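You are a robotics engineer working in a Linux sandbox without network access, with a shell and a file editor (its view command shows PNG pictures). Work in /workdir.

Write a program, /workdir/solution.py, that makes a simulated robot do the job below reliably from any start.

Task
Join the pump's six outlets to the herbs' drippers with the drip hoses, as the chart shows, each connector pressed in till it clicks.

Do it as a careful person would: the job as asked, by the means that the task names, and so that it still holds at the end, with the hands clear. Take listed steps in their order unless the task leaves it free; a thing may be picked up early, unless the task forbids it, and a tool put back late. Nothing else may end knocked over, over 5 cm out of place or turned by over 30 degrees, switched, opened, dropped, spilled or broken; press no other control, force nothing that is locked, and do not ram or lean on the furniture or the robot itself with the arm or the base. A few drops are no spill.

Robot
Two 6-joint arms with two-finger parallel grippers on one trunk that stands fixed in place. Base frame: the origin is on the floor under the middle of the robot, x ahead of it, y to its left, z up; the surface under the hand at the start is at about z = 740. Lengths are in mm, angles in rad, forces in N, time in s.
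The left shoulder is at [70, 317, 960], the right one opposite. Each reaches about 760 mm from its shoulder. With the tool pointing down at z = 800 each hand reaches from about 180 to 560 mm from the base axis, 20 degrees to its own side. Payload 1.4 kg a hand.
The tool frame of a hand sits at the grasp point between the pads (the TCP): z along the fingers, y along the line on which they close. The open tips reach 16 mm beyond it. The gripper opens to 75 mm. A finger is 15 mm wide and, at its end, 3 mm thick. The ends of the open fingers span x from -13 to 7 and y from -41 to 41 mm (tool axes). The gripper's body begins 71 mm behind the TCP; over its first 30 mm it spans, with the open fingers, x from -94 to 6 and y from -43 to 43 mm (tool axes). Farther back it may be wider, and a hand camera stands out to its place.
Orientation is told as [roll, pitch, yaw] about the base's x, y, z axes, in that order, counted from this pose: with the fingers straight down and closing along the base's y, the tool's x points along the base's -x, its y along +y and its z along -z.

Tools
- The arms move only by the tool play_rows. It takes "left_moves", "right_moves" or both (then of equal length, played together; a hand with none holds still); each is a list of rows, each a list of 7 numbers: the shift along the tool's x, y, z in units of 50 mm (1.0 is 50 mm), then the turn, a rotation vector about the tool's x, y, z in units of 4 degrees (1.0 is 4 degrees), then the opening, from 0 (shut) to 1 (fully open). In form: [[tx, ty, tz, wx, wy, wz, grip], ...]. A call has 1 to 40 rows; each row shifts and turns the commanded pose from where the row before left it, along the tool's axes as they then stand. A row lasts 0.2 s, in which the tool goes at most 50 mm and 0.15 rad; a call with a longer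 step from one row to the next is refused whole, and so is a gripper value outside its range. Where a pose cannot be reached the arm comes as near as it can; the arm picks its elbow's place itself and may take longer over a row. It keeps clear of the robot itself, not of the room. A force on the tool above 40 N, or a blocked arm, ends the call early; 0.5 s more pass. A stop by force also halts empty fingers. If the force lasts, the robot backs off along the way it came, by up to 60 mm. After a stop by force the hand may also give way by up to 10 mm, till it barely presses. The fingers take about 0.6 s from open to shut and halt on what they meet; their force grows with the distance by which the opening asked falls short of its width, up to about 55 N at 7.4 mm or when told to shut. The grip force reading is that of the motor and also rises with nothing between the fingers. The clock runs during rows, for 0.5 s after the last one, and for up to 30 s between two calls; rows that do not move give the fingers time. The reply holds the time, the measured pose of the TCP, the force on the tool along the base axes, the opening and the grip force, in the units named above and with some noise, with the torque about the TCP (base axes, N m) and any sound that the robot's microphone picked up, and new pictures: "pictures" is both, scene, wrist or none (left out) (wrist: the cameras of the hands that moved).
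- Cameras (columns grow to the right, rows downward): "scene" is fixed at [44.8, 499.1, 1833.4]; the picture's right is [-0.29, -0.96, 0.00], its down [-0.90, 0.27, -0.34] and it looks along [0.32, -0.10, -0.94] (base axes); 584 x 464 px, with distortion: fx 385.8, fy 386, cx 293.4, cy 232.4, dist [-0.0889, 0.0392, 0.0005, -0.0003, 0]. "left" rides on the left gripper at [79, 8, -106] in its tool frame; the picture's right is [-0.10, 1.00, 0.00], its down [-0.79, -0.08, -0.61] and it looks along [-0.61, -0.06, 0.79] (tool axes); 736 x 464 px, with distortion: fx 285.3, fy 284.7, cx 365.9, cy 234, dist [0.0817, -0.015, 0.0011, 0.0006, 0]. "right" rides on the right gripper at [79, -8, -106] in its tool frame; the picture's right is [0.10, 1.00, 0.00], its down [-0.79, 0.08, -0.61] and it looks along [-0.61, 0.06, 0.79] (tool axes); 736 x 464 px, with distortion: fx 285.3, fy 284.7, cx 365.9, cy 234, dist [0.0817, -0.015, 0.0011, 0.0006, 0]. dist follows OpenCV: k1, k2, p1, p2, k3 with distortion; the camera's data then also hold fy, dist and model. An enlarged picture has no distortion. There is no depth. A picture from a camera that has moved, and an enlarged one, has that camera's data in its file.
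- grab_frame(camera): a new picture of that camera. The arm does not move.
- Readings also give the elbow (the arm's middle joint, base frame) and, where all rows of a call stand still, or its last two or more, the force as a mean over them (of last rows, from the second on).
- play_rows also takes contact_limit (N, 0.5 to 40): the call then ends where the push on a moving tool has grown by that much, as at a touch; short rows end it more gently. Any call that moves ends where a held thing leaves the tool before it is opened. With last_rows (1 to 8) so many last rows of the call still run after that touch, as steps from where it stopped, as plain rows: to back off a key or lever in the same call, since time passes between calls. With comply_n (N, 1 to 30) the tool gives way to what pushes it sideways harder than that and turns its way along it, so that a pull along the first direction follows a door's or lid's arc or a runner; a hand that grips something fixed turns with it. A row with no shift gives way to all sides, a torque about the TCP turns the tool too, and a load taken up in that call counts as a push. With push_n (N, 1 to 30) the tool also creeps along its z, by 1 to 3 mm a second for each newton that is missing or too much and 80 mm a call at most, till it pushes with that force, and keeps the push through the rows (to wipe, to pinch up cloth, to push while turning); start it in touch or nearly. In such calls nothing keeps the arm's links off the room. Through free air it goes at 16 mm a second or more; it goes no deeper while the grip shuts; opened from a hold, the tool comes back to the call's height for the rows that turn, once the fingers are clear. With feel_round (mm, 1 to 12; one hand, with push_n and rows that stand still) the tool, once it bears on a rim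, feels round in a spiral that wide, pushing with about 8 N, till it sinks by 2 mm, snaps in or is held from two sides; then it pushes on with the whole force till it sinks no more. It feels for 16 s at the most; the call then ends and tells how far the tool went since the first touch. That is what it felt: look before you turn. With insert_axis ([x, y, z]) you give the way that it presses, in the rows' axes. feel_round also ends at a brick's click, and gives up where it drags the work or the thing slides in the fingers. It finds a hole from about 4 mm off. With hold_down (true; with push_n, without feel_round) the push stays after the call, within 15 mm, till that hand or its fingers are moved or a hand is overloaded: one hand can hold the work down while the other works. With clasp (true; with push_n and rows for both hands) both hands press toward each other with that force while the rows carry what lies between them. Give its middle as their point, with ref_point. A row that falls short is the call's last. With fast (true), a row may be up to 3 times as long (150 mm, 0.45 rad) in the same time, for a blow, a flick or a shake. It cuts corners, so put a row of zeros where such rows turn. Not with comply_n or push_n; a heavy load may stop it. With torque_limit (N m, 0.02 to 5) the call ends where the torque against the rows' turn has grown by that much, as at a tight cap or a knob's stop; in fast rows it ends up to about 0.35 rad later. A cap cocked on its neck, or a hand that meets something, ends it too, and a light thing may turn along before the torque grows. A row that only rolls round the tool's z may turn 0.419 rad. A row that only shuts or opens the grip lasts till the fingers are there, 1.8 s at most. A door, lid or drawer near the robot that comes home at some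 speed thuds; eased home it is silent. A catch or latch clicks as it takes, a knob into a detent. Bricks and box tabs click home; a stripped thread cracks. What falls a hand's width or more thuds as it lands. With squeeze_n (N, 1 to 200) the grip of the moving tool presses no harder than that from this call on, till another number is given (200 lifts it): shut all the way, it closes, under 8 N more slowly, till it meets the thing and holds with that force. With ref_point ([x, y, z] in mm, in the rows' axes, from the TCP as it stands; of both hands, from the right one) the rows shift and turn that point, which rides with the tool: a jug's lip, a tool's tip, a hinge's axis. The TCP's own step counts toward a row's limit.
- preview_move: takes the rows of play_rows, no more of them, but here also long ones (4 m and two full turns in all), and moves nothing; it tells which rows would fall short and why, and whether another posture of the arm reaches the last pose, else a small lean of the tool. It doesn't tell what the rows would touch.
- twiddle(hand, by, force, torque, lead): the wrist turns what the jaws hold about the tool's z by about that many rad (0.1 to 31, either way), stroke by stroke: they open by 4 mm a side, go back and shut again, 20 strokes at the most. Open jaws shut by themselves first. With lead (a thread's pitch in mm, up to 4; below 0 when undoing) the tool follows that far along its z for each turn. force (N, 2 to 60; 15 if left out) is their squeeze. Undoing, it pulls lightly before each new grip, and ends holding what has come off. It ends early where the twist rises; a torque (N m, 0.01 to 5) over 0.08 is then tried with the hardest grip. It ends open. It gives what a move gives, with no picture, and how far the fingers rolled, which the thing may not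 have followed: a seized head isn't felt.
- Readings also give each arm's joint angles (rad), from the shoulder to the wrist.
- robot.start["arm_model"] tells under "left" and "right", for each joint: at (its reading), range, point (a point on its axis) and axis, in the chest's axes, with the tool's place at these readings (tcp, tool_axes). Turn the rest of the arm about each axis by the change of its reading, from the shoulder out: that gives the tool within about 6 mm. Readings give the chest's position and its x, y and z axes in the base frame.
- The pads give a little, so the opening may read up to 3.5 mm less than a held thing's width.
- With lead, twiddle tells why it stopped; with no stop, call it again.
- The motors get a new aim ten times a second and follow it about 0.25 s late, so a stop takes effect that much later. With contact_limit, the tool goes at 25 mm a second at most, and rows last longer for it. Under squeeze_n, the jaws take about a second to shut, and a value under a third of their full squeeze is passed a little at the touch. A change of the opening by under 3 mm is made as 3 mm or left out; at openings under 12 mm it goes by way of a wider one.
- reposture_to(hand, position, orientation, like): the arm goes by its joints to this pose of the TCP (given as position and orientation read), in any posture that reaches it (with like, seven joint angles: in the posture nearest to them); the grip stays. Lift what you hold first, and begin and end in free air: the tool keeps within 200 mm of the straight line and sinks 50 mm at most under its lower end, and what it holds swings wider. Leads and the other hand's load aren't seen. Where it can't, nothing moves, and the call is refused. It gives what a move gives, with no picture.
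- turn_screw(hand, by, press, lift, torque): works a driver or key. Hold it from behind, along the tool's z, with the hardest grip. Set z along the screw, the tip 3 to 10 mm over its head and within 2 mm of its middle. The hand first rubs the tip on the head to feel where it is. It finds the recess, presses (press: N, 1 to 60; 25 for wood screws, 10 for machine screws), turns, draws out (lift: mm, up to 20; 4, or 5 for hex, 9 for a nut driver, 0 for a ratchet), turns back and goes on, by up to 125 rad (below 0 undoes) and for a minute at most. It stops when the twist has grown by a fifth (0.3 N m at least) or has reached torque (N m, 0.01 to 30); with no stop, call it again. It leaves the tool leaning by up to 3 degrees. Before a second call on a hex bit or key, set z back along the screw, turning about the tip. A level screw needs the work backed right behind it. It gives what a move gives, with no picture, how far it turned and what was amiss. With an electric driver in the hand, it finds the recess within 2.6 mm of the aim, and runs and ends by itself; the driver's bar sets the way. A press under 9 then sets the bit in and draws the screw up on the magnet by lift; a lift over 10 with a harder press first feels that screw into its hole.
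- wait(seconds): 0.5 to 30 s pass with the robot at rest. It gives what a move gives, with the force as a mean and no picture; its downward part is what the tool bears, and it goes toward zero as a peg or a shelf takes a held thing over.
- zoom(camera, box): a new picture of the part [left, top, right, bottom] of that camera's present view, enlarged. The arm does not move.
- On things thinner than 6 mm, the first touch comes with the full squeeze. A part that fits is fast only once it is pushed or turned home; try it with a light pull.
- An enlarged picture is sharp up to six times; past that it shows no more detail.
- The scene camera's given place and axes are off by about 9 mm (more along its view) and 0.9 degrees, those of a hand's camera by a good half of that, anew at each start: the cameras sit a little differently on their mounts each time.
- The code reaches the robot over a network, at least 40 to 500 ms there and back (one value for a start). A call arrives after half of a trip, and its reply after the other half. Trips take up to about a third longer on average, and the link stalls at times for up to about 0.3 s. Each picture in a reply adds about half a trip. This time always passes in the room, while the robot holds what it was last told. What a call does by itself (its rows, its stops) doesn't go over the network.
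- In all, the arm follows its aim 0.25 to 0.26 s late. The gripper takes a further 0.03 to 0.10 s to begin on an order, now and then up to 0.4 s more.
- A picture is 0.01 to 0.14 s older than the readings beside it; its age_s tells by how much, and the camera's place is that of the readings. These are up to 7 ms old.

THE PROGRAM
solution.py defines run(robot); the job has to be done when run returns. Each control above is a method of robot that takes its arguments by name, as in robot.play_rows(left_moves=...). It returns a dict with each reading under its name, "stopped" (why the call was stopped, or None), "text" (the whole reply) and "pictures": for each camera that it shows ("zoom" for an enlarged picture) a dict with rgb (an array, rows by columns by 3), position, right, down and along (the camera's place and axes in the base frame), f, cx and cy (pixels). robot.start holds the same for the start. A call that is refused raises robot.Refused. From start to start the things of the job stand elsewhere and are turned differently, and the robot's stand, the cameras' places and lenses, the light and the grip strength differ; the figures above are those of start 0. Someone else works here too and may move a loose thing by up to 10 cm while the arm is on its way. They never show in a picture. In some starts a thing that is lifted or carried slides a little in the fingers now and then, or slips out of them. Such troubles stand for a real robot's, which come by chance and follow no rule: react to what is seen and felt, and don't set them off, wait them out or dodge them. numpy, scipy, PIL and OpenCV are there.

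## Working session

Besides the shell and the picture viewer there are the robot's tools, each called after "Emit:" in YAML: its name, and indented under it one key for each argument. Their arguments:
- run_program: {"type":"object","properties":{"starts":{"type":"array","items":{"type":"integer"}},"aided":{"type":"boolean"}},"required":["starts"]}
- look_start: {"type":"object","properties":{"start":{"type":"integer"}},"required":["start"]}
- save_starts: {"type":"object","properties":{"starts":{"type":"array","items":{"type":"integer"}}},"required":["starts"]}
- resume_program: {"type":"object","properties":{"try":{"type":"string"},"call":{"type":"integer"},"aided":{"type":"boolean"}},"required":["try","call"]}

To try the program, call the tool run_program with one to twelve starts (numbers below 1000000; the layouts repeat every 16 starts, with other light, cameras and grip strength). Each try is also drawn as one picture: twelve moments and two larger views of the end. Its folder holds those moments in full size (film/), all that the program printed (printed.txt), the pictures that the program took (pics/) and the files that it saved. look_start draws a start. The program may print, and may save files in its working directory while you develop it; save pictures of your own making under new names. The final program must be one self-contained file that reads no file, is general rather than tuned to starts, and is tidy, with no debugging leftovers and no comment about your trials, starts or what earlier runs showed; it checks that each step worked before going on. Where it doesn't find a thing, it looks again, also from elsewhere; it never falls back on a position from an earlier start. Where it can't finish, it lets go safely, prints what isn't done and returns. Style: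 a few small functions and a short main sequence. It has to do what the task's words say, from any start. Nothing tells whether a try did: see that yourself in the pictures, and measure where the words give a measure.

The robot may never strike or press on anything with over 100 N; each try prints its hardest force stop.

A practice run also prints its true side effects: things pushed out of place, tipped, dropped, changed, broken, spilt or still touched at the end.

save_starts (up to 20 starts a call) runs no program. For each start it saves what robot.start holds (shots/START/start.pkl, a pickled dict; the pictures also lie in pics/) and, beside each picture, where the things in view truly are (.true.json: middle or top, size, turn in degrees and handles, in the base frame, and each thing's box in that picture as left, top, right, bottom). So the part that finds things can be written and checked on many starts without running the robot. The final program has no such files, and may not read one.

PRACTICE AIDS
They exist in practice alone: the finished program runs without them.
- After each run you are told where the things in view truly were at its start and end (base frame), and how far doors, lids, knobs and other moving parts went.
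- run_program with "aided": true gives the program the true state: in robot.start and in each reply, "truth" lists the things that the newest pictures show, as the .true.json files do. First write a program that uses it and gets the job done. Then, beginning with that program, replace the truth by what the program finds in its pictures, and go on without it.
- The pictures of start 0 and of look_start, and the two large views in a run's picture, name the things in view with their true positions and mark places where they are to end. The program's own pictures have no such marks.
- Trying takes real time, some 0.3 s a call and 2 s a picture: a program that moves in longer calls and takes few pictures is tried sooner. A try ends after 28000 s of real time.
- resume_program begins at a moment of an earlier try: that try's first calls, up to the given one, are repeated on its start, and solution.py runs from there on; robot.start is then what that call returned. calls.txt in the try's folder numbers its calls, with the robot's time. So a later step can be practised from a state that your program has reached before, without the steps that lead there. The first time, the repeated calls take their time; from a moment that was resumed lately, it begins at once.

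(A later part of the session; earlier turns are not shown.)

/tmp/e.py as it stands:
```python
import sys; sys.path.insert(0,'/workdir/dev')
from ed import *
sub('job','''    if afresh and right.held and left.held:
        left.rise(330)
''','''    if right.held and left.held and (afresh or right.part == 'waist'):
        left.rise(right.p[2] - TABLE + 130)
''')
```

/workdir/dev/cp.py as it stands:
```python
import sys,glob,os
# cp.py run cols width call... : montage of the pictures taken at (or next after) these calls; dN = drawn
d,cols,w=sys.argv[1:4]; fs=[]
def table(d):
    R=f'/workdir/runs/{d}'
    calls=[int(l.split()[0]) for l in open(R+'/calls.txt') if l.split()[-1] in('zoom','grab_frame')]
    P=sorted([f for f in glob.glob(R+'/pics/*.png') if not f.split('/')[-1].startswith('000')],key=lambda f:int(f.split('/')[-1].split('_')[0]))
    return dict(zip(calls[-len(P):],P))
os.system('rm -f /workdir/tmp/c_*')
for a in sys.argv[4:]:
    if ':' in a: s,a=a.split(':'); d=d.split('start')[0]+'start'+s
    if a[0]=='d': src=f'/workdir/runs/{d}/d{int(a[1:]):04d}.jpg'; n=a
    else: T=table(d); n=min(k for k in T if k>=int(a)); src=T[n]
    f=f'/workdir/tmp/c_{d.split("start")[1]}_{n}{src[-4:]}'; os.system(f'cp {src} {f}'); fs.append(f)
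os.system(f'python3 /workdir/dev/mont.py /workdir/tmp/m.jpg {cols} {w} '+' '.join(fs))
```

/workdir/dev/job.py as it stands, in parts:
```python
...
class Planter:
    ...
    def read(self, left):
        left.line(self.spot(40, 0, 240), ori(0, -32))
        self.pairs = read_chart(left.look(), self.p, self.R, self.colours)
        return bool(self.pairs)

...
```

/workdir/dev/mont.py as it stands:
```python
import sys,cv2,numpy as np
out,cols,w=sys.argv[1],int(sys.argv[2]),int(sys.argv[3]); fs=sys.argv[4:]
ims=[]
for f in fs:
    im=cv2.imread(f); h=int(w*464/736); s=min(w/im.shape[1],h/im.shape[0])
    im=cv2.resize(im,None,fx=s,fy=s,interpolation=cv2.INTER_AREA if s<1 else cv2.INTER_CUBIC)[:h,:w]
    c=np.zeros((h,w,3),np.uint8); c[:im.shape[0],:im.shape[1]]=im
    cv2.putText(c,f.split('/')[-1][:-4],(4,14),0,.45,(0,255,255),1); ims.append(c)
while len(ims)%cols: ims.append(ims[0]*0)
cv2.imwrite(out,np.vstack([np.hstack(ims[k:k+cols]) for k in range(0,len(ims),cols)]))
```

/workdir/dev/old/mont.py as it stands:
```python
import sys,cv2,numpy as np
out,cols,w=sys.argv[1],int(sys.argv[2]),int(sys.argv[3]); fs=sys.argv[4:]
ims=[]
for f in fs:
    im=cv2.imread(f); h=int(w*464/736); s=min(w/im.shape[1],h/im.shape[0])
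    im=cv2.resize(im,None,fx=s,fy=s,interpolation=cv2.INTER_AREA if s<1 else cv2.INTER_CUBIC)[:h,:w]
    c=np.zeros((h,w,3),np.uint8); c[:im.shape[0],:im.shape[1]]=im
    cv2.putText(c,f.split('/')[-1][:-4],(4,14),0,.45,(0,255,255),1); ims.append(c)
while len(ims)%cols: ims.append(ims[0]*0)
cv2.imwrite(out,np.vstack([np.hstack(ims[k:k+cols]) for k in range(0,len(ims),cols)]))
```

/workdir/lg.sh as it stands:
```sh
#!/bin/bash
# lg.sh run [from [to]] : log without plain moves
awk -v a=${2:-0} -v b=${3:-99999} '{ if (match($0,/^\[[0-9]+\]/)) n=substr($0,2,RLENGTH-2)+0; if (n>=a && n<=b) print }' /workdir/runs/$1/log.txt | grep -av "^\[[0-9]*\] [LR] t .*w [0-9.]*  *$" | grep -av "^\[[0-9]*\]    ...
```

```bash
cd /workdir; awk '{ if (match($0,/^\[[0-9]+\]/)) n=substr($0,2,RLENGTH-2)+0; if (n>=400 && n<=450) print }' runs/054_start403/log.txt | grep -a "^\[" | grep -av "truth\| fit " | sed 's/array//g; s/  */ /g' | cut -c1-190 | head -70; python3 dev/cp.py 054_start403 3 600 409 413 424 446 448 473
```

```text
[400] R t 616.7 1 cmd [ 326.4 -191.5 767. ] err [-0.5 -0. -0.8] [0.1 0.1 0.1] F [ 0.9 0.5 -0.5] w 19.9 
[402] R t 617.6 1 cmd [ 325.8 -190.1 767. ] err [-0.1 -0.2 0.1] [0.1 0.2 0.2] F [ 1.1 -1. -2.1] w 19.9 
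[403] R t 618.8 2 cmd [ 325.8 -190.1 767. ] err [-0.1 -0.3 0. ] [0.1 0.2 0.2] F [ 0.3 -0.3 -0.1] w 8.0 
[404] R t 621.0 8 cmd [ 329.9 -183.2 764. ] err [-1.5 0.5 0.6] [0.1 0.2 0.2] F [-2.6 -1.6 5.7] w 8.0 
[404] clasp pin (([-4.5 , -1.69, 17.83]), ([ 0.88, 0. , -0.47]))
[405] R t 622.1 2 cmd [ 329.9 -183.2 764. ] err [-0.3 0.5 0.7] [0.1 0.1 0.1] F [-0.2 -2.7 6.3] w 3.6 
[406] R t 623.3 3 cmd [ 329.9 -183.2 804. ] err [-1. -1.3 -1.5] [-0.1 0.5 0.1] F [ 1. 0.2 -2. ] w 3.6 
[407] R t 624.3 2 cmd [ 299.9 -183.2 804. ] err [-1. -1.9 -0.4] [-0.2 0.5 0.2] F [ 2.1 0.8 -1. ] w 3.6 
[408] L t 632.9 40 cmd [321.7 -82.7 956.3] err [-0. -1.6 -9.3] [ 0.8 0.5 -0.2] F [ 0.6 -1.9 -9.8] w 12.9 
[409] L t 635.5 7 cmd [319.9 -78.2 980. ] err [ 8.6 -2.8 2.2] [-0.2 -2.4 -0.3] F [ 1.4 -0.6 1. ] w 12.7 stopped in row 7 (right hand): the held thing left the tool; the commanded pose is now
[409] TROUBLE a connector slipped from the right hand advance>plug_first_end>lift_both_ends>route>play
[411] L t 636.4 1 cmd [ 328.5 -81. 1000. ] err [-0.1 0.9 1.1] [-0.1 -0.2 0.1] F [-0.7 4.2 0.2] w 12.7 
[412] R t 637.6 2 cmd [ 302.7 -181. 806.4] err [-0.9 -0.7 -0.3] [0. 0. 0.] F [0. 0.7 0. ] w 26.0 
[413] R t 639.2 5 cmd [ 289. -204.4 888.4] err [-0.2 -0.7 -0.5] [-0.1 0.1 -0.1] F [-0.2 0.8 -1.5] w 26.0 
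[414] R t 642.7 15 cmd [ 325.8 -347. 1060. ] err [ 2.2 -0.6 -0.5] [-0. -0. 0.1] F [ 0.3 -0.1 -1.2] w 26.0 
[415] R t 645.7 12 cmd [ 304.4 -315. 970. ] err [-1.4 -1.2 -0.6] [ 0. -0.2 -0.4] F [-0.6 -0.1 -0.2] w 0.0 
[416] L t 646.7 2 cmd [ 328.5 -81. 1070. ] err [-0.4 -0.8 0.4] [-0. 0.5 -0. ] F [ 1.5 -1. 2.6] w 12.7 
[417] L t 647.6 2 cmd [ 370. -47.8 1070. ] err [-3.1 0.8 -2. ] [ 0.4 1.3 -0.1] F [ 2.7 -2.4 2.9] w 12.7 
[418] landing (([ 385. , -197.79, 740. ]), 65) False
[419] L t 656.9 40 cmd [ 374.7 -151.2 880.5] err [-6.5 -9.4 4. ] [-2.9 1.1 -0.3] F [ 4.8 -5.3 3.8] w 12.9 
[420] L t 663.8 32 cmd [ 404. -157. 860.] err [-6.7 4. -3.1] [ 0.4 0.8 -0.2] F [0. 0.1 0.9] w 12.9 
[421] L t 665.6 6 cmd [435.7 -89. 845. ] err [-6.2 3.5 -6.4] [0.7 1. 0. ] F [ 2.5 -1.1 -1.1] w 12.9 
[422] seen (([ 392.96, -201.89, 746.31]), ([-0.15, -0.98, 0.1 ])) 0.0016676079 [(105, 0), (104, 0)]
[423] R t 667.9 6 cmd [ 389.8 -222.6 827.3] err [0.2 0.1 0.5] [ 0.1 -0. 0.1] F [-3.4 0.2 0.6] w 26.0 
[424] lead 101.2477588065171 0.07659617711236948
[425] R t 668.8 1 cmd [ 383.2 -204.4 828.7] err [-0.4 0.1 0.4] [ 0.1 0.2 -0.1] F [ 2.4 0.1 -1.1] w 26.0 
[427] R t 670.0 2 cmd [ 383.9 -201.3 777.5] err [ 1.2 -0.5 1.8] [ 0.1 -0. 0.1] F [-0.1 0.4 1.2] w 26.0 
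[429] R t 671.1 2 cmd [ 378.5 -200.8 767.5] err [-0.1 0. 2.1] [ 0.2 -0. 0.2] F [-0.1 -0.4 1.2] w 19.9 
[430] R t 672.0 2 cmd [ 378.5 -200.8 764.9] err [-1.3 0.8 1.6] [ 0.2 -0. 0.2] F [ 0.1 -0.3 1.3] w 19.9 
[431] R t 673.0 2 cmd [ 378.5 -200.8 762.3] err [-1.3 0.7 0.7] [ 0.2 -0. 0.3] F [-0.4 -0.2 1.5] w 19.9 
[432] R t 674.0 2 cmd [ 378.5 -200.8 759.7] err [-1.3 1.7 1.2] [ 0.1 0.3 -0. ] F [-2.6 -2.3 7.3] w 19.9 
[433] R t 675.0 2 cmd [ 378.5 -200.8 762.9] err [-1.2 1.3 -0.8] [0.2 0.2 0. ] F [ 1.6 0.8 -1.2] w 19.9 
[435] R t 675.9 1 cmd [ 377.4 -199.7 762.9] err [ 0. 0.4 -0.3] [0.2 0.2 0.2] F [ 1.1 0. -1.5] w 19.9 
[436] R t 677.0 2 cmd [ 377.4 -199.7 762.9] err [ 0. 0.4 -0.5] [0.2 0.2 0.2] F [ 0.1 0.8 -0.4] w 8.0 
[437] R t 679.2 8 cmd [ 378.6 -191.8 759.9] err [0.1 1.2 0.9] [ 0.4 -0.2 0.3] F [0.5 0.3 2.5] w 8.0 
[437] clasp pin (([-4.07, -0.12, 15.39]), ([ 0.8, 0. , -0.6]))
[438] R t 680.4 2 cmd [ 378.6 -191.8 759.9] err [0.6 1.4 0.6] [0.4 0. 0.3] F [-1.9 -0.7 3.7] w 3.6 
[439] R t 681.6 3 cmd [ 378.6 -191.8 799.9] err [-2.3 0.8 -2.4] [0.1 0.6 0.3] F [ 2.2 -0.4 -2. ] w 3.6 
[440] R t 682.4 1 cmd [ 378.6 -191.8 799.9] err [-2.3 0.8 -2.6] [0.1 0.6 0.3] F [ 1.2 -1. -1. ] w 3.6 
[441] L t 690.9 40 cmd [393.5 -89.3 944.9] err [-6.4 2.6 -9.6] [1.3 1.6 0.1] F [ 3.4 -5.1 -6.5] w 12.9 
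[442] L t 693.7 11 cmd [398.6 -86.8 980. ] err [ -8.1 2.2 -14.2] [1.5 2.8 0.2] F [ 2.6 -4.9 -13.5] w 12.9 
[443] L t 695.3 5 cmd [398.6 -16.8 980. ] err [-2.5 -1.6 -0.4] [-0.3 0.6 0.3] F [ 2.2 -2.9 1.3] w 12.7 
[443] R t 695.3 5 cmd [ 378.6 -191.8 930. ] err [-1.4 2.1 -0.2] [0.5 0.2 0.1] F [ 0.9 0.8 -1.5] w 3.6 
[444] L t 698.3 12 cmd [424.7 322.6 960. ] err [ -2.7 -16. -2.4] [-4.8 1. -0.7] F [-1.7 -7. -3. ] w 12.9 
[444] R t 698.3 12 cmd [440.8 137.7 926.8] err [-4. 2.5 6. ] [ 0.9 -1.5 0.4] F [-3.4 3.6 2.5] w 3.8 
[445] L t 699.7 4 cmd [420.9 320.8 872.8] err [ 1. -13.8 1.6] [-4.9 -0.5 -0.7] F [ 0. -5.7 2.9] w 12.9 
[446] held (([ 3.21, 0.06, 24.9 ]), ([0.32, 0.02, 0.95])) 0.48595373767694267
[446] socket [424.71 322.62 815.06] [-2.4 4.36 0.2 ] 0.888704041132766
[447] L t 701.1 3 cmd [418.2 327.2 858. ] err [ 1.2 -20. 4.1] [-6.1 -0.8 -1. ] F [ 1.9 -8.2 3.9] w 12.9 
[448] held (([ 3.23, 0.09, 24.71]), ([0.31, 0.01, 0.95])) 0.48056067531509405
[448] socket [422.31 326.98 815.26] [ 0.28 0.05 -0. ] 0.8636237591178562
[449] L t 702.1 1 cmd [417.3 343.9 856.7] err [ 1.2 -30.7 5.5] [-9.6 -1. -1.4] F [ -0.2 -13.3 4.7] w 12.9 
[450] L t 702.9 1 cmd [417. 357.9 855.2] err [ 0.8 -39.8 6.4] [-12.6 -0.9 -1.6] F [ -1.7 -17.6 4.2] w 12.9 
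```

View /workdir/tmp/m.jpg

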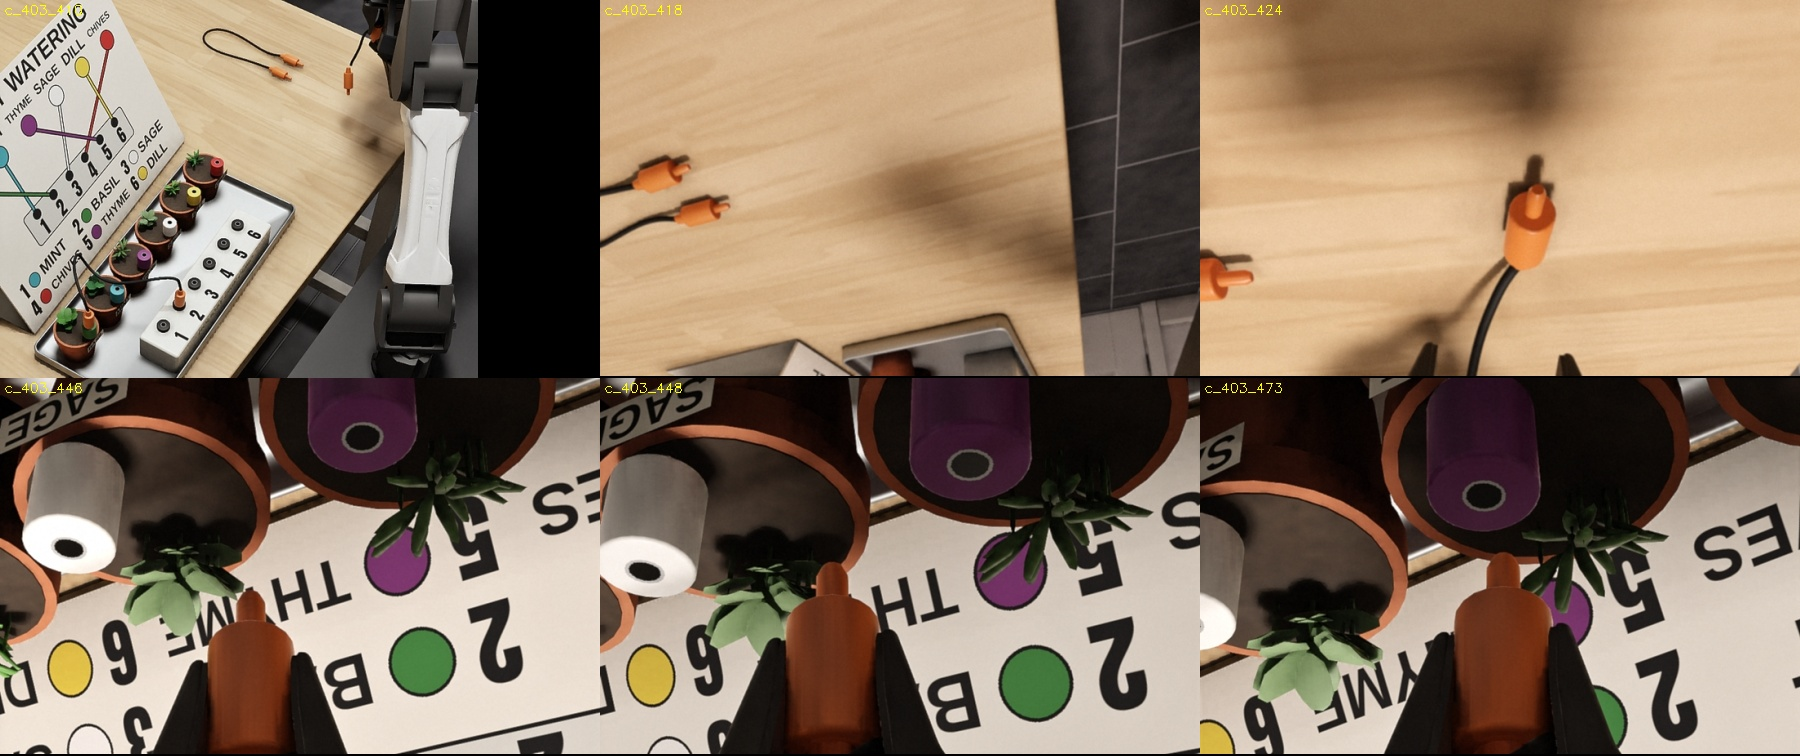

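```bash
cd /workdir; cat dev/arm.py
```

```text
"""Join the pump's six outlets to the herbs' drippers as the chart shows.

A connector can only be pressed home when it is held from behind, and it cannot be picked off the table that way. So the
right hand picks each connector up by its pin and holds it out, and the left hand takes it from behind and plugs it in.

A pose is (position, rotation matrix); a connector is (middle of its body's front face, direction of its pin).
Lengths are in mm; yaw and tilt are in degrees.
"""
from contextlib import suppress
from functools import cached_property
from itertools import product

import cv2
import numpy as np
from scipy.ndimage import gaussian_filter1d
from scipy.optimize import least_squares, linear_sum_assignment
from scipy.spatial.transform import Rotation as Rot

TABLE = 740.0
UP = np.array([0.0, 0.0, 1.0])
DOWN = np.diag([-1.0, 1.0, -1.0])
# In the tool frame: the fingertips' corner on the camera's side; the camera and the corners of the gripper's body.
CORNER = np.array([7.0, 0, 16])
BULK = np.array([(88, 0, -118), (-94, 43, -71), (-94, -43, -71), (6, 43, -71), (6, -43, -71), (-44, 45, -166), (-44, -45, -166)])
# How far each joint gives under load, in rad per N mm.
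GIVE = 1e-6 * np.array([3.6, 3.6, 4.2, 50, 50, 50])
# Rings (place along the axis, radius) of a connector's body, pin and collar.
SHAPE = [np.array(part) for part in ([(-24, 6.3), (-23.3, 7), (-0.7, 7), (0, 6.3)],
                                     [(0, 2.5), (8.8, 2.5), (11, 1.7)],
                                     [(-32, 2.8), (-24, 4.0)])]
# The openings that the gripper reads with each kind of hold on a connector.
GIRTH = {'pin': (2.4, 5.5), 'rear': (10, 15), 'waist': (1, 17)}
# The angle between the fingers and a connector that they hold from behind.
SLANT = 18
# How far a hose's free end trails behind a hand that drags it over the table.
TAUT = 183
# Mouths of the six outlets and the six drippers, each from left to right, in the planter's frame (back, left, up).
SOCKETS = np.array([(0, 100 - 40 * k, 0) for k in range(6)] + [(73.5, 165 - 66 * k, 21.5) for k in range(6)])
# The order in which the pots, counted from the left, get their hoses: a joined hose tends to fall across the next pot.
ORDER = 0, 2, 1, 4, 3, 5


class Trouble(Exception):
    """A step did not work."""


# ---- Geometry

def rv(vector):
    return Rot.from_rotvec(vector).as_matrix()


def rlog(R):
    return Rot.from_matrix(R).as_rotvec()


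def unit(vector):
    return np.asarray(vector, float) / np.linalg.norm(vector)


def above(P, height):
    return np.r_[P[:2], TABLE + height]


def heading(vector):
    return np.degrees(np.arctan2(vector[1], vector[0]))


def toward(yaw):
    return rv(np.radians(yaw) * UP)[:, 0]


def ori(yaw, tilt):
    """A hand's orientation: at yaw 0 its camera is on the robot's side; a positive tilt raises the camera."""
    return Rot.from_euler('ZY', [yaw, tilt], degrees=True).as_matrix() @ DOWN


def chance(size):
    """A little noise for a choice, so that a second try goes differently."""
    return np.random.uniform(0, size)


# ---- Moving the arms

class Kinematics:
    """An arm's joint angles and poses, from the robot's own model of it."""

    def __init__(self, model, chest):
        points, axes, q = np.array(model['point']) + chest, np.array(model['axis']), np.array(model['at'])
        wrist = points[6] + axes[6] * (axes[6] @ (points[5] - points[6]))
        self.sign, self.base = np.sign(axes[0, 2]), np.r_[points[0, :2], points[1, 2]]
        self.shoulder = np.linalg.norm(points[1] - self.base)
        self.links = [np.linalg.norm(link) for link in (points[3] - points[1], points[4] - points[3], wrist - points[4])]
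        self.crank = q[1] + q[3] - np.arccos((points[4, 2] - points[3, 2]) / self.links[1])
        self.wrist = np.array(model['tool_axes']) @ (wrist - np.array(model['tcp']) - chest)
        self.low, self.high = np.delete(np.array(model['range']), 2, 0).T

    def fk(self, q):
        slopes, azimuth = np.array([q[1], q[1] + q[2] - self.crank, q[1] + q[2] + q[3]]), rv(UP * self.sign * q[0])
        R = azimuth @ Rot.from_euler('YXZ', [slopes[2], self.sign * (q[4] - np.pi / 2), self.sign * q[5]]).as_matrix()
        wrist = self.base + azimuth @ [self.shoulder + np.sin(slopes) @ self.links, 0, np.cos(slopes) @ self.links]
        return wrist - R @ self.wrist, R

    def ik(self, p, R):
        upper, fore, last = self.links
        wrist = p + R @ self.wrist - self.base
        azimuth = np.arctan2(wrist[1], wrist[0])
        pitch, yaw, roll = Rot.from_matrix(rv(-UP * azimuth) @ R).as_euler('YXZ')
        pitch %= 2 * np.pi
        r, z = np.hypot(*wrist[:2]) - self.shoulder - last * np.sin(pitch), wrist[2] - last * np.cos(pitch)
        bend = np.arccos(np.clip((r * r + z * z - upper ** 2 - fore ** 2) / (2 * upper * fore), -1, 1))
        lift, elbow = np.arctan2(r, z) - np.arctan2(fore * np.sin(bend), upper + fore * np.cos(bend)), bend + self.crank
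        return np.array([self.sign * azimuth, lift, elbow, pitch - lift - elbow, np.pi / 2 + self.sign * yaw, self.sign * roll])

    def margin(self, p, R):
        """How far, in rad, the joints stay from their limits in this pose."""
        q = self.ik(np.asarray(p, float), R)
        return min((q - self.low).min(), (self.high - q).min(), q[2] - self.crank - 0.3)


class Arm(Kinematics):
    """An arm with its commanded pose (p, R) and opening (g), its measured pose (pm, Rm) and the connector that it holds."""

    def __init__(self, robot, name):
        super().__init__(robot.start['arm_model'][name], np.array(robot.start['chest position']))
        self.robot, self.name, self.other = robot, name, None
        self.read(robot.start)
        self.p, self.R, self.g = self.pm, self.Rm, self.width
        self.lens = View(robot.start['pictures'].get(name) or robot.grab_frame(camera=name)['pictures'][name])
        self.lens.pos, self.lens.R = self.Rm.T @ (self.lens.pos - self.pm), self.Rm.T @ self.lens.R
        self.offset, self.tint = np.zeros(3), 1.0
        self.held, self.part, self.curl, self.heard = None, None, False, ''

    def read(self, reply):
        self.pm = np.array(reply[self.name + '_position'])
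        self.Rm = Rot.from_euler('xyz', reply[self.name + '_orientation']).as_matrix() @ DOWN
        self.width, self.force = reply[self.name + '_grip_width'], np.array(reply[self.name + '_force'])

    def row(self, p, R):
        """The row that takes the commanded pose here."""
        row = np.r_[self.R.T @ (p - self.p) / 50, np.degrees(rlog(self.R.T @ R)) / 4, np.clip(self.g / 75, 0, 1)]
        self.p, self.R = p, R
        return row.tolist()

    def take_up_drift(self, share):
        """Keep the record of the commanded pose near the readings: by this share, and by all that no load explains."""
        def part(error, most, slack):
            excess = 1 - slack / max(np.linalg.norm(error), slack) if np.linalg.norm(self.force) < 5 else 0
            return np.clip(share * error, -most, most) + excess * error
        self.p = self.p + part(self.pm - self.p, 1.5, 9)
        self.R = rv(part(rlog(self.Rm @ self.R.T), 0.005, 0.04)) @ self.R

    def within_reach(self, p, R):
        """This pose, with the hand turned as far as it takes to reach it."""
        for _ in range(40):
            q = self.ik(p, R)
            if self.margin(p, R) > 0.02:
                break
            q[3:] = np.clip(q, self.low + 0.04, self.high - 0.04)[3:]
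            q[3] -= 0.03 * (q[2] < self.crank + 0.32)
            R = self.fk(q)[1]
        return p, R

    def route(self, *stops, step=35):
        """Go through the poses in straight lines, or by the joints where a line is out of reach."""
        poses = [(self.p, self.R)]
        for stop in stops:
            stop = self.within_reach(*stop)
            leg = straight(poses[-1], stop, row_count(poses[-1], stop, step))
            if min(self.margin(*pose) for pose in leg) < 0.02 < self.margin(*stop):
                a, b = self.ik(*poses[-1]), self.ik(*stop)
                leg = [self.fk(q) for q in np.linspace(a, b, int(np.abs(b - a).sum() / 0.07) + 2)]
            poses += leg
        play({self: poses[1:]})

    def line(self, p, R=None, step=35):
        self.route((p, self.R if R is None else R), step=step)

    def room(self, p, R):
        """How far the hand and its camera stay from the robot's own platform and shoulder."""
        x, y, z = (p + BULK @ R.T).T
        return min(np.max([x - 180, z - 890, np.abs(y) - 450], 0).min(), np.hypot(x[0] - self.base[0], y[0] - self.base[1]) - 85)

    def settle(self, p, R=None, step=35, within=0.8):
        """Go to the pose and make up for what the soft joints leave of the way."""
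        self.line(p, R, step)
        for gain in (0, 0.5, 0.5):
            if np.linalg.norm(self.pm - p) < within:
                break
            play({self: [(self.p + gain * (p - self.pm) + 0.15 * k * UP, self.R) for k in (1, 2, 3, 2, 1, 0)]})

    def rise(self, height):
        self.line(np.r_[self.p[:2], max(self.p[2], TABLE + height)])

    def clasp(self, face, axis, part):
        """Shut the fingers on this part of a connector."""
        held = self.to_tool(face, axis)
        LOG('clasp', part, held)  #D
        with suppress(Trouble):
            self.grip(0)
        if not GIRTH[part][0] < self.width < GIRTH[part][1]:
            raise Trouble(f'the {self.name} hand missed the {part} of a connector')
        self.held, self.part = held, part

    def grip(self, g):
        self.g = g
        if g:
            self.held = None
        play({self: [(self.p, self.R)] * 2})

    def look(self):
        return View(self.robot.grab_frame(camera=self.name)['pictures'][self.name], self.Rm @ self.offset, self.tint)

    def zoom(self, P, radius):
        """Enlarged picture of what lies within this radius of P."""
        X = self.Rm.T @ (P - self.pm) - self.offset
        size = np.array(self.lens.rgb.shape[1::-1])
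        half = size * np.clip(radius * self.lens.f[1] / ((X - self.lens.pos) @ self.lens.R[:, 2]) / size[1], 1 / 12, 0.45)
        mid = np.clip(self.lens.project(X), half, size - half)
        reply = self.robot.zoom(camera=self.name, box=[int(x) for x in np.r_[mid - half, mid + half]])
        if self.name + '_position' in reply:
            self.read(reply)
        return View(reply['pictures']['zoom'], self.Rm @ self.offset, self.tint)

    def to_tool(self, face, axis):
        return self.Rm.T @ (face - self.pm), self.Rm.T @ axis

    def to_base(self, face, axis):
        return self.pm + self.Rm @ face, self.Rm @ axis


def row_count(a, b, step):
    return int(max(np.linalg.norm(b[0] - a[0]) / step, np.linalg.norm(rlog(a[1].T @ b[1])) / 0.12) - 1e-6) + 1


def straight(a, b, n):
    turn = rlog(a[1].T @ b[1])
    return [(a[0] + (b[0] - a[0]) * k / n, a[1] @ rv(turn * k / n)) for k in range(1, n + 1)]


def together(goals):
    """Move both hands to their poses at the same time."""
    goals = {hand: hand.within_reach(*goal) for hand, goal in goals.items()}
    n = max(row_count((hand.p, hand.R), goal, 30) for hand, goal in goals.items())
    play({hand: straight((hand.p, hand.R), goal, n) for hand, goal in goals.items()})


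def play(plans):
    """Take each hand through its poses; raises Trouble if that is cut short or something is lost on the way."""
    first = next(iter(plans))
    for k in range(0, len(plans[first]), 40):
        moves = {hand.name + '_moves': [hand.row(*pose) for pose in poses[k:k + 40]] for hand, poses in plans.items()}
        try:
            reply = first.robot.play_rows(**moves)
        except first.robot.Refused as refusal:
            reply = {**first.robot.wait(seconds=0.5), 'stopped': str(refusal)}
        trouble = reply['stopped']
        for hand in (first, first.other):
            hand.read(reply)
            hand.heard += str(reply.get('heard') or '')
            if reply['stopped'] or hand in plans and 'hand out of reach' in reply['text']:
                if np.linalg.norm(hand.pm - hand.p) > 15:
                    trouble = trouble or f'the {hand.name} hand fell short'
                hand.p, hand.R = hand.pm, hand.Rm
            hand.take_up_drift(0.2 if hand in plans and np.linalg.norm(hand.p - plans[hand][k][0]) > 60 else 0)
            if hand.held and hand.width < GIRTH[hand.part][0]:
                hand.held, trouble = None, f'a connector slipped from the {hand.name} hand'
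        if trouble:
            raise Trouble(trouble)
```

```bash
cd /workdir; cat > dev/t55.py <<'E'
import re,glob,numpy as np,sys
E=[];F=[];S=[]
for d in sorted(glob.glob('runs/05[1-4]_start*')+glob.glob('runs/04[59]_start*')):
    try: L=open(d+'/log.txt',errors='ignore').read().split('\n')
    except: continue
    last=None; first=True
    for l in L:
        m=re.match(r'\[(\d+)\] L t .*err \[([^\]]*)\] .*F \[([^\]]*)\]',l)
        if m: last=(np.array(m[2].split(),float),np.array(m[3].split(),float),m[1])
        elif re.match(r'\[\d+\] socket',l) and last:
            E.append((np.linalg.norm(last[0]),np.linalg.norm(last[1]),d,last[2],'hover'))
            m=re.match(r'\[(\d+)\] socket \[([^\]]*)\] \[([^\]]*)\] (\S+)',l)
            o=np.array(m[3].split(),float)
            if float(m[4])>0.68: S.append((np.abs(o[:2]).max(),d,m[1]))
        elif 'poke from' in l and last:
            F.append((np.linalg.norm(last[0]),np.linalg.norm(last[1]),d,last[2],'centre'))
for X in (E,F):
    e=np.array([x[0] for x in X]); print(len(e),np.percentile(e,[50,90,99,99.7]).round(1))
    for x in sorted(X,reverse=True)[:14]: print('  %.1f %.1f'%x[:2],*x[2:])
s=np.array([x[0] for x in S]); print(np.percentile(s,[50,90,99,99.7]).round(1),(s>5).sum(),len(s))
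E
python3 dev/t55.py; for d in runs/054_start*; do [ -d $d ] && echo $d $(tail -1 $d/calls.txt); done; cat tmp/e.py; cat mk.sh fin.sh
```

```text
1855 [ 1.4  2.9 54.2 59.3]
  69.5 13.4 runs/052_start323 532 hover
  63.8 1.4 runs/052_start355 559 hover
  61.8 1.5 runs/052_start355 571 hover
  60.4 2.6 runs/052_start355 588 hover
  59.4 3.2 runs/052_start355 585 hover
  59.4 2.4 runs/052_start355 591 hover
  59.2 24.9 runs/052_start355 561 hover
  59.0 1.8 runs/052_start355 583 hover
  58.5 25.8 runs/052_start355 564 hover
  58.1 25.7 runs/052_start355 567 hover
  57.1 25.8 runs/052_start355 576 hover
  56.5 25.0 runs/052_start355 579 hover
  56.0 26.1 runs/052_start355 573 hover
  55.8 2.2 runs/045_start214 963 hover
951 [ 1.1  2.2 35.2 40.1]
  103.0 21.0 runs/052_start371 584 centre
  40.4 1.8 runs/049_start226 1362 centre
  40.1 2.2 runs/049_start226 302 centre
  40.1 2.2 runs/049_start226 1356 centre
  39.7 0.8 runs/049_start226 308 centre
  36.3 1.5 runs/049_start226 371 centre
  36.1 1.0 runs/049_start226 353 centre
  35.6 1.6 runs/049_start226 364 centre
  35.5 0.9 runs/049_start226 389 centre
  35.2 1.3 runs/049_start226 380 centre
  35.1 1.0 runs/049_start226 404 centre
  35.1 0.2 runs/049_start226 396 centre
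  34.9 0.5 runs/049_start226 412 centre
  33.6 1.4 runs/049_start226 494 centre
[1.  2.1 3.6 4.1] 1 1482
runs/054_start400 1141 1737.6 s play_rows
runs/054_start401 1115 1997.6 s play_rows
runs/054_start402 1136 2062.0 s play_rows
runs/054_start403 3010 4660.5 s play_rows
runs/054_start404 960 1536.1 s play_rows
runs/054_start406 1102 1885.6 s play_rows
runs/054_start407 969 1581.5 s play_rows
runs/054_start409 1020 1518.0 s play_rows
runs/054_start410 1028 1435.1 s play_rows
runs/054_start411 967 1669.1 s play_rows
runs/054_start414 1045 1695.6 s play_rows
runs/054_start415 1058 1406.6 s play_rows


_join, _find_caught, _WAS = join, find_caught, []
def find_caught(planter, view):
    c = _find_caught(planter, view); _WAS.extend(c); return c
class _Done(BaseException): pass
_advance, _STEPS = advance, [0]
def advance(*a):
    _STEPS[0] += 1
    if _STEPS[0] > 44: LOG('GIVEUP'); raise _Done
    _advance(*a)
def join(right, left, planter, outlet, dripper):
    n = len(planter.plugged)
    if n >= (6 if _WAS else 8): raise _Done
    if not _WAS and n in (2, 6):
        d = np.array([18., -24, 0] if n == 2 else [-25., 14, 0]); LOG('INJECT', d)
        planter.mouths = {k: (m + d, M, y) for k, (m, M, y) in planter.mouths.items()}
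    _join(right, left, planter, outlet, dripper)
_run0 = run
def run(robot):
    try: _run0(robot)
    except _Done: pass
#!/bin/bash
cd /workdir; cat dev/arm.py dev/vis.py dev/con.py dev/tray.py dev/sk.py "$@" dev/dbg.py > solution.py; python3 -m pyflakes solution.py 2>/dev/null; python3 -c "compile(open('solution.py').read(),'s','exec')"
#!/bin/bash
cd /workdir; cat dev/arm.py dev/vis.py dev/con.py dev/tray.py dev/sk.py dev/job.py | grep -v '#D$' > solution.py; python3 -c "compile(open('solution.py').read(),'s','exec')"
```

```bash
cd /workdir; sed -i "s#sorted(glob.glob('runs/05\[1-4\]_start\*')+glob.glob('runs/04\[59\]_start\*'))#sorted(glob.glob(sys.argv[1]))#" dev/t55.py; python3 dev/t55.py 'runs/05[34]_start*'; python3 dev/t55.py 'runs/051_start*' | head -8; cat dev/dbg.py | head -70; cat dev/ed.py
```

```text
603 [ 1.5  2.8  4.3 23. ]
  39.3 23.1 runs/054_start403 464 hover
  33.7 20.0 runs/054_start403 462 hover
  20.5 9.3 runs/054_start403 447 hover
  13.9 6.4 runs/054_start403 445 hover
  5.4 0.6 runs/054_start403 569 hover
  4.6 2.3 runs/054_start403 1649 hover
  4.3 1.8 runs/054_start403 1724 hover
  4.0 1.9 runs/054_start403 1644 hover
  3.9 1.3 runs/054_start411 133 hover
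  3.9 2.1 runs/053_start212 310 hover
  3.9 0.9 runs/054_start411 383 hover
  3.8 0.8 runs/054_start400 898 hover
  3.8 2.2 runs/054_start403 969 hover
  3.7 1.5 runs/054_start403 966 hover
266 [1.2 2.3 6.2 7.9]
  9.4 8.0 runs/053_start212 505 centre
  7.5 6.1 runs/054_start403 493 centre
  6.7 10.1 runs/054_start403 484 centre
  5.9 25.2 runs/053_start212 493 centre
  5.3 1.6 runs/054_start403 589 centre
  4.7 1.7 runs/054_start403 601 centre
  4.5 1.1 runs/054_start403 576 centre
  4.4 8.6 runs/054_start403 503 centre
  4.2 0.5 runs/054_start403 610 centre
  3.6 0.7 runs/054_start407 952 centre
  3.4 24.1 runs/053_start205 677 centre
  3.4 2.9 runs/054_start414 1028 centre
  3.3 2.4 runs/054_start406 1074 centre
  3.1 9.4 runs/054_start402 955 centre
[1.  2.  3.9 4.6] 1 438
303 [ 1.3  2.5  5.4 17.4]
  22.5 22.9 runs/051_start258 1019 hover
  16.9 18.4 runs/051_start258 1017 hover
  6.1 3.8 runs/051_start227 2392 hover
  5.4 4.2 runs/051_start227 2395 hover
  4.8 2.2 runs/051_start275 254 hover
  4.2 1.2 runs/051_start269 491 hover
  4.1 4.8 runs/051_start227 2398 hover


# ---- development hooks
import time as _time
np.set_printoptions(precision=2, suppress=True, linewidth=200)
SCENE = []
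_N = [0, None, None]
_LOG = open('log.txt', 'w')
def LOG(*a): print(f'[{_N[0]}]', *a, file=_LOG, flush=True)
def DRAW(v, face, axis, o=None):
    if _N[1] is not v: _N[1], _N[2] = v, np.uint8(v.rgb).copy()
    im = _N[2]; u = unit(np.cross(axis, face - v.pos)); w = np.cross(axis, u); A = np.linspace(0, 2 * np.pi, 30)
    for part in SHAPE:
        for a, r in part[[0, -1]]: cv2.polylines(im, [np.int32(v.project(face + a * axis + r * (np.outer(np.cos(A), u) + np.outer(np.sin(A), w))) * 16)], True, (0, 255, 0), 1, cv2.LINE_AA, 4)
        for sg in (1, -1): cv2.polylines(im, [np.int32(v.project([face + a * axis + sg * r * u for a, r in part]) * 16)], False, (0, 255, 0), 1, cv2.LINE_AA, 4)
    if o is not None:
        for p, d in zip(v.project(v.pos + o[0]), o[1]): cv2.circle(im, tuple(map(int, p.round())), 1, (0, 128, 255) if d else (255, 255, 255), -1)
    cv2.imwrite(f'd{_N[0]:04d}.jpg', im[:, :, ::-1])
def RING(v, P, up, r=3.3, col=(0, 255, 255)):
    if _N[1] is not v: _N[1], _N[2] = v, np.uint8(v.rgb).copy()
    u = unit(np.cross(up, P - v.pos)); w = np.cross(up, u); A = np.linspace(0, 2 * np.pi, 30)
    cv2.polylines(_N[2], [np.int32(v.project(P + r * (np.outer(np.cos(A), u) + np.outer(np.sin(A), w))) * 16)], True, col, 1, cv2.LINE_AA, 4)
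    cv2.imwrite(f'd{_N[0]:04d}.jpg', _N[2][:, :, ::-1])
def szoom(robot, P, half=60):
    if not SCENE: SCENE.append(robot.start['pictures'].get('scene') or robot.grab_frame(camera='scene')['pictures']['scene'])
    c = View(SCENE[0]); u, v = c.project(P); h = half * c.f[0] / np.linalg.norm(P - c.pos)
    try: return robot.zoom(camera='scene', box=[int(max(0, u - h * 1.25)), int(max(0, v - h)), int(min(584, u + h * 1.25)), int(min(464, v + h))])
    except robot.Refused as e: print('szoom', e)
def SCN(robot): szoom(robot, np.array([370, 180, 850]), 260)
def WHAT():
    import sys
    return sys.exc_info()[1]
def WHERE():
    import traceback, sys
    return '>'.join(f.name for f in traceback.extract_tb(sys.exc_info()[2])[1:])
def STATE(left, right, planter):
    import pickle
    pickle.dump(dict(left=(left.offset, left.tint), right=(right.offset, right.tint), planter=planter.__dict__), open('state.pkl', 'wb'))
class Spy:
    def __init__(s, robot): s._r = robot; s.start = robot.start; s.Refused = robot.Refused; s.arms = {}
    def __getattr__(s, name):
        def call(**kw):
            r = getattr(s._r, name)(**kw); _N[0] += 1
            if name == 'play_rows':
                for n in ('left', 'right'):
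                    if n + '_moves' in kw and n in s.arms:
                        a = s.arms[n]; a.read(r)
                        extra = [l for l in r['text'].split('\n') if not l.startswith(('left_', 'right_', 'chest', 'time', 'left joints', 'right joints', 'head pan', 'stops so far')) and l != r['stopped']]
                        LOG(n[0].upper(), 't', r['time'], len(kw[n + '_moves']), 'cmd', a.p.round(1), 'err', (a.pm - a.p).round(1), np.degrees(rlog(a.Rm @ a.R.T)).round(1), 'F', a.force, 'w', a.width, (r['stopped'] or '')[:150], extra or '')
            elif r.get('truth'):
                tt = [(t['centre'], t.get('tilt', 0)) for t in r['truth'] if t['centre'][2] > 755 and 'connector' in t['name']]
                if tt: LOG('   truth', tt)
            return r
        return call
_init = Arm.__init__
def _init2(s, robot, name): _init(s, robot, name); robot.arms[name] = s
Arm.__init__ = _init2
_run = run
def run(robot):
    np.random.seed(1)
    try: _run(Spy(robot))
    except Exception:
        import traceback; LOG(traceback.format_exc()); print(traceback.format_exc().split("\n")[-2][-100:])
import re
def sub(f,a,b,n=1):
    f=f'/workdir/dev/{f}.py'; s=open(f).read(); assert a in s,(f,a); open(f,'w').write(s.replace(a,b) if n==0 else s.replace(a,b,n))
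def fn(f,name,new):
    f=f'/workdir/dev/{f}.py'; s=open(f).read()
    i=re.search(r'^(def|class) '+name+r'[(:]',s,re.M).start(); j=re.search(r'\n\n\n|\Z',s[i:]).start()+i
    open(f,'w').write(s[:i]+new.strip('\n')+s[j:]+('' if j<len(s) else '\n') if new else s[:i]+s[j+3:])
```

```bash
cd /workdir; W=170 ./lg.sh 054_start403 596 625 | head -40; awk '{ if (match($0,/^\[[0-9]+\]/)) n=substr($0,2,RLENGTH-2)+0; if (n>=604 && n<=616) print }' runs/054_start403/log.txt | grep -a "^\[.*\] L t" | sed 's/  */ /g' | cut -c1-190 | head -20; python3 dev/cp.py 054_start403 3 600 598 602 604 615 616 640
```

```text
[601] poke from [-0.2 0.04 1.21] [-1.4 0.2 -0.9]
[604] poke to 8 7.5 [ 0.9 -2.3 9.4] 
[605] held (([ 9.52, -0.54, 22.71]), ([ 0.47, -0.01, 0.88])) 0.3633953999766178
[605] poke missed [ 0.45 0.69 -2.88] [-1.47 0.07 -1.85] [ 0.33 -1.18 0. ] 0.8918818603020296
[610] poke from [0.04 0.05 1.64] [ 0. -0.1 0.5]
[614] L t 888.8 1 cmd [358.6 234. 814.2] err [9.5 4.8 4.3] [ 2.1 -2.6 0.2] F [-1.1 0.8 3.2] w 0.0 stopped in row 1 (left hand): the held thing left the tool; the commande
[614] TROUBLE a connector slipped from the left hand advance>plug_second_end>plug_in>find_hole>clicks>go>line>route>play
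[624] fit [420.21 324.01 811.86] [-0.08 0.04 -1. ] moved [-4.67 -1.06 -4.4 ] 0.65
[604] L t 879.9 3 cmd [357.9 233.8 818.8] err [7.5 4.1 0.4] [ 1.1 -2. 0.3] F [ 0.9 -2.3 9.4] w 11.6 
[606] L t 881.6 5 cmd [365.4 232.8 831.6] err [ 0.1 3.2 -2.6] [ 1. -0.1 -0.1] F [-1.8 0.7 -0.1] w 11.6 
[607] L t 882.4 1 cmd [367. 233.4 829.6] err [-0.4 3.1 -1.8] [ 1. -0.1 0. ] F [-0.3 1.2 0.8] w 11.6 
[608] L t 883.1 1 cmd [367.7 233.7 827.6] err [ 0.1 3.2 -1.2] [ 1. -0.2 0. ] F [-0.6 -0.5 0.9] w 11.6 
[609] L t 883.9 1 cmd [367.6 233.8 825.6] err [ 1.1 4.2 -1.4] [ 1. -0.1 0.1] F [-0.4 -0.5 0.1] w 11.6 
[610] L t 884.7 1 cmd [366.8 233.2 824. ] err [ 0.9 4. -1.1] [ 1.1 -0.1 -0.1] F [ 0. -0.1 0.5] w 11.6 
[611] L t 885.5 1 cmd [366.8 233.3 821.5] err [ 0.9 4.1 -0.9] [ 1. -0.2 -0.2] F [-2.2 0.5 2.9] w 11.6 
[612] L t 886.2 1 cmd [366.2 233.5 819. ] err [1.3 3.8 1.3] [ 1.2 -0.3 -0.1] F [-0.8 -0.2 7.3] w 11.6 
[613] L t 887.4 3 cmd [359.5 233.8 816.6] err [7.3 3.3 3.4] [ 1.5 -1.9 -0.1] F [-1.8 0.8 8.4] w 11.6 
[614] L t 888.8 1 cmd [358.6 234. 814.2] err [9.5 4.8 4.3] [ 2.1 -2.6 0.2] F [-1.1 0.8 3.2] w 0.0 stopped in row 1 (left hand): the held thing left the tool; the commanded pose is now the me
```

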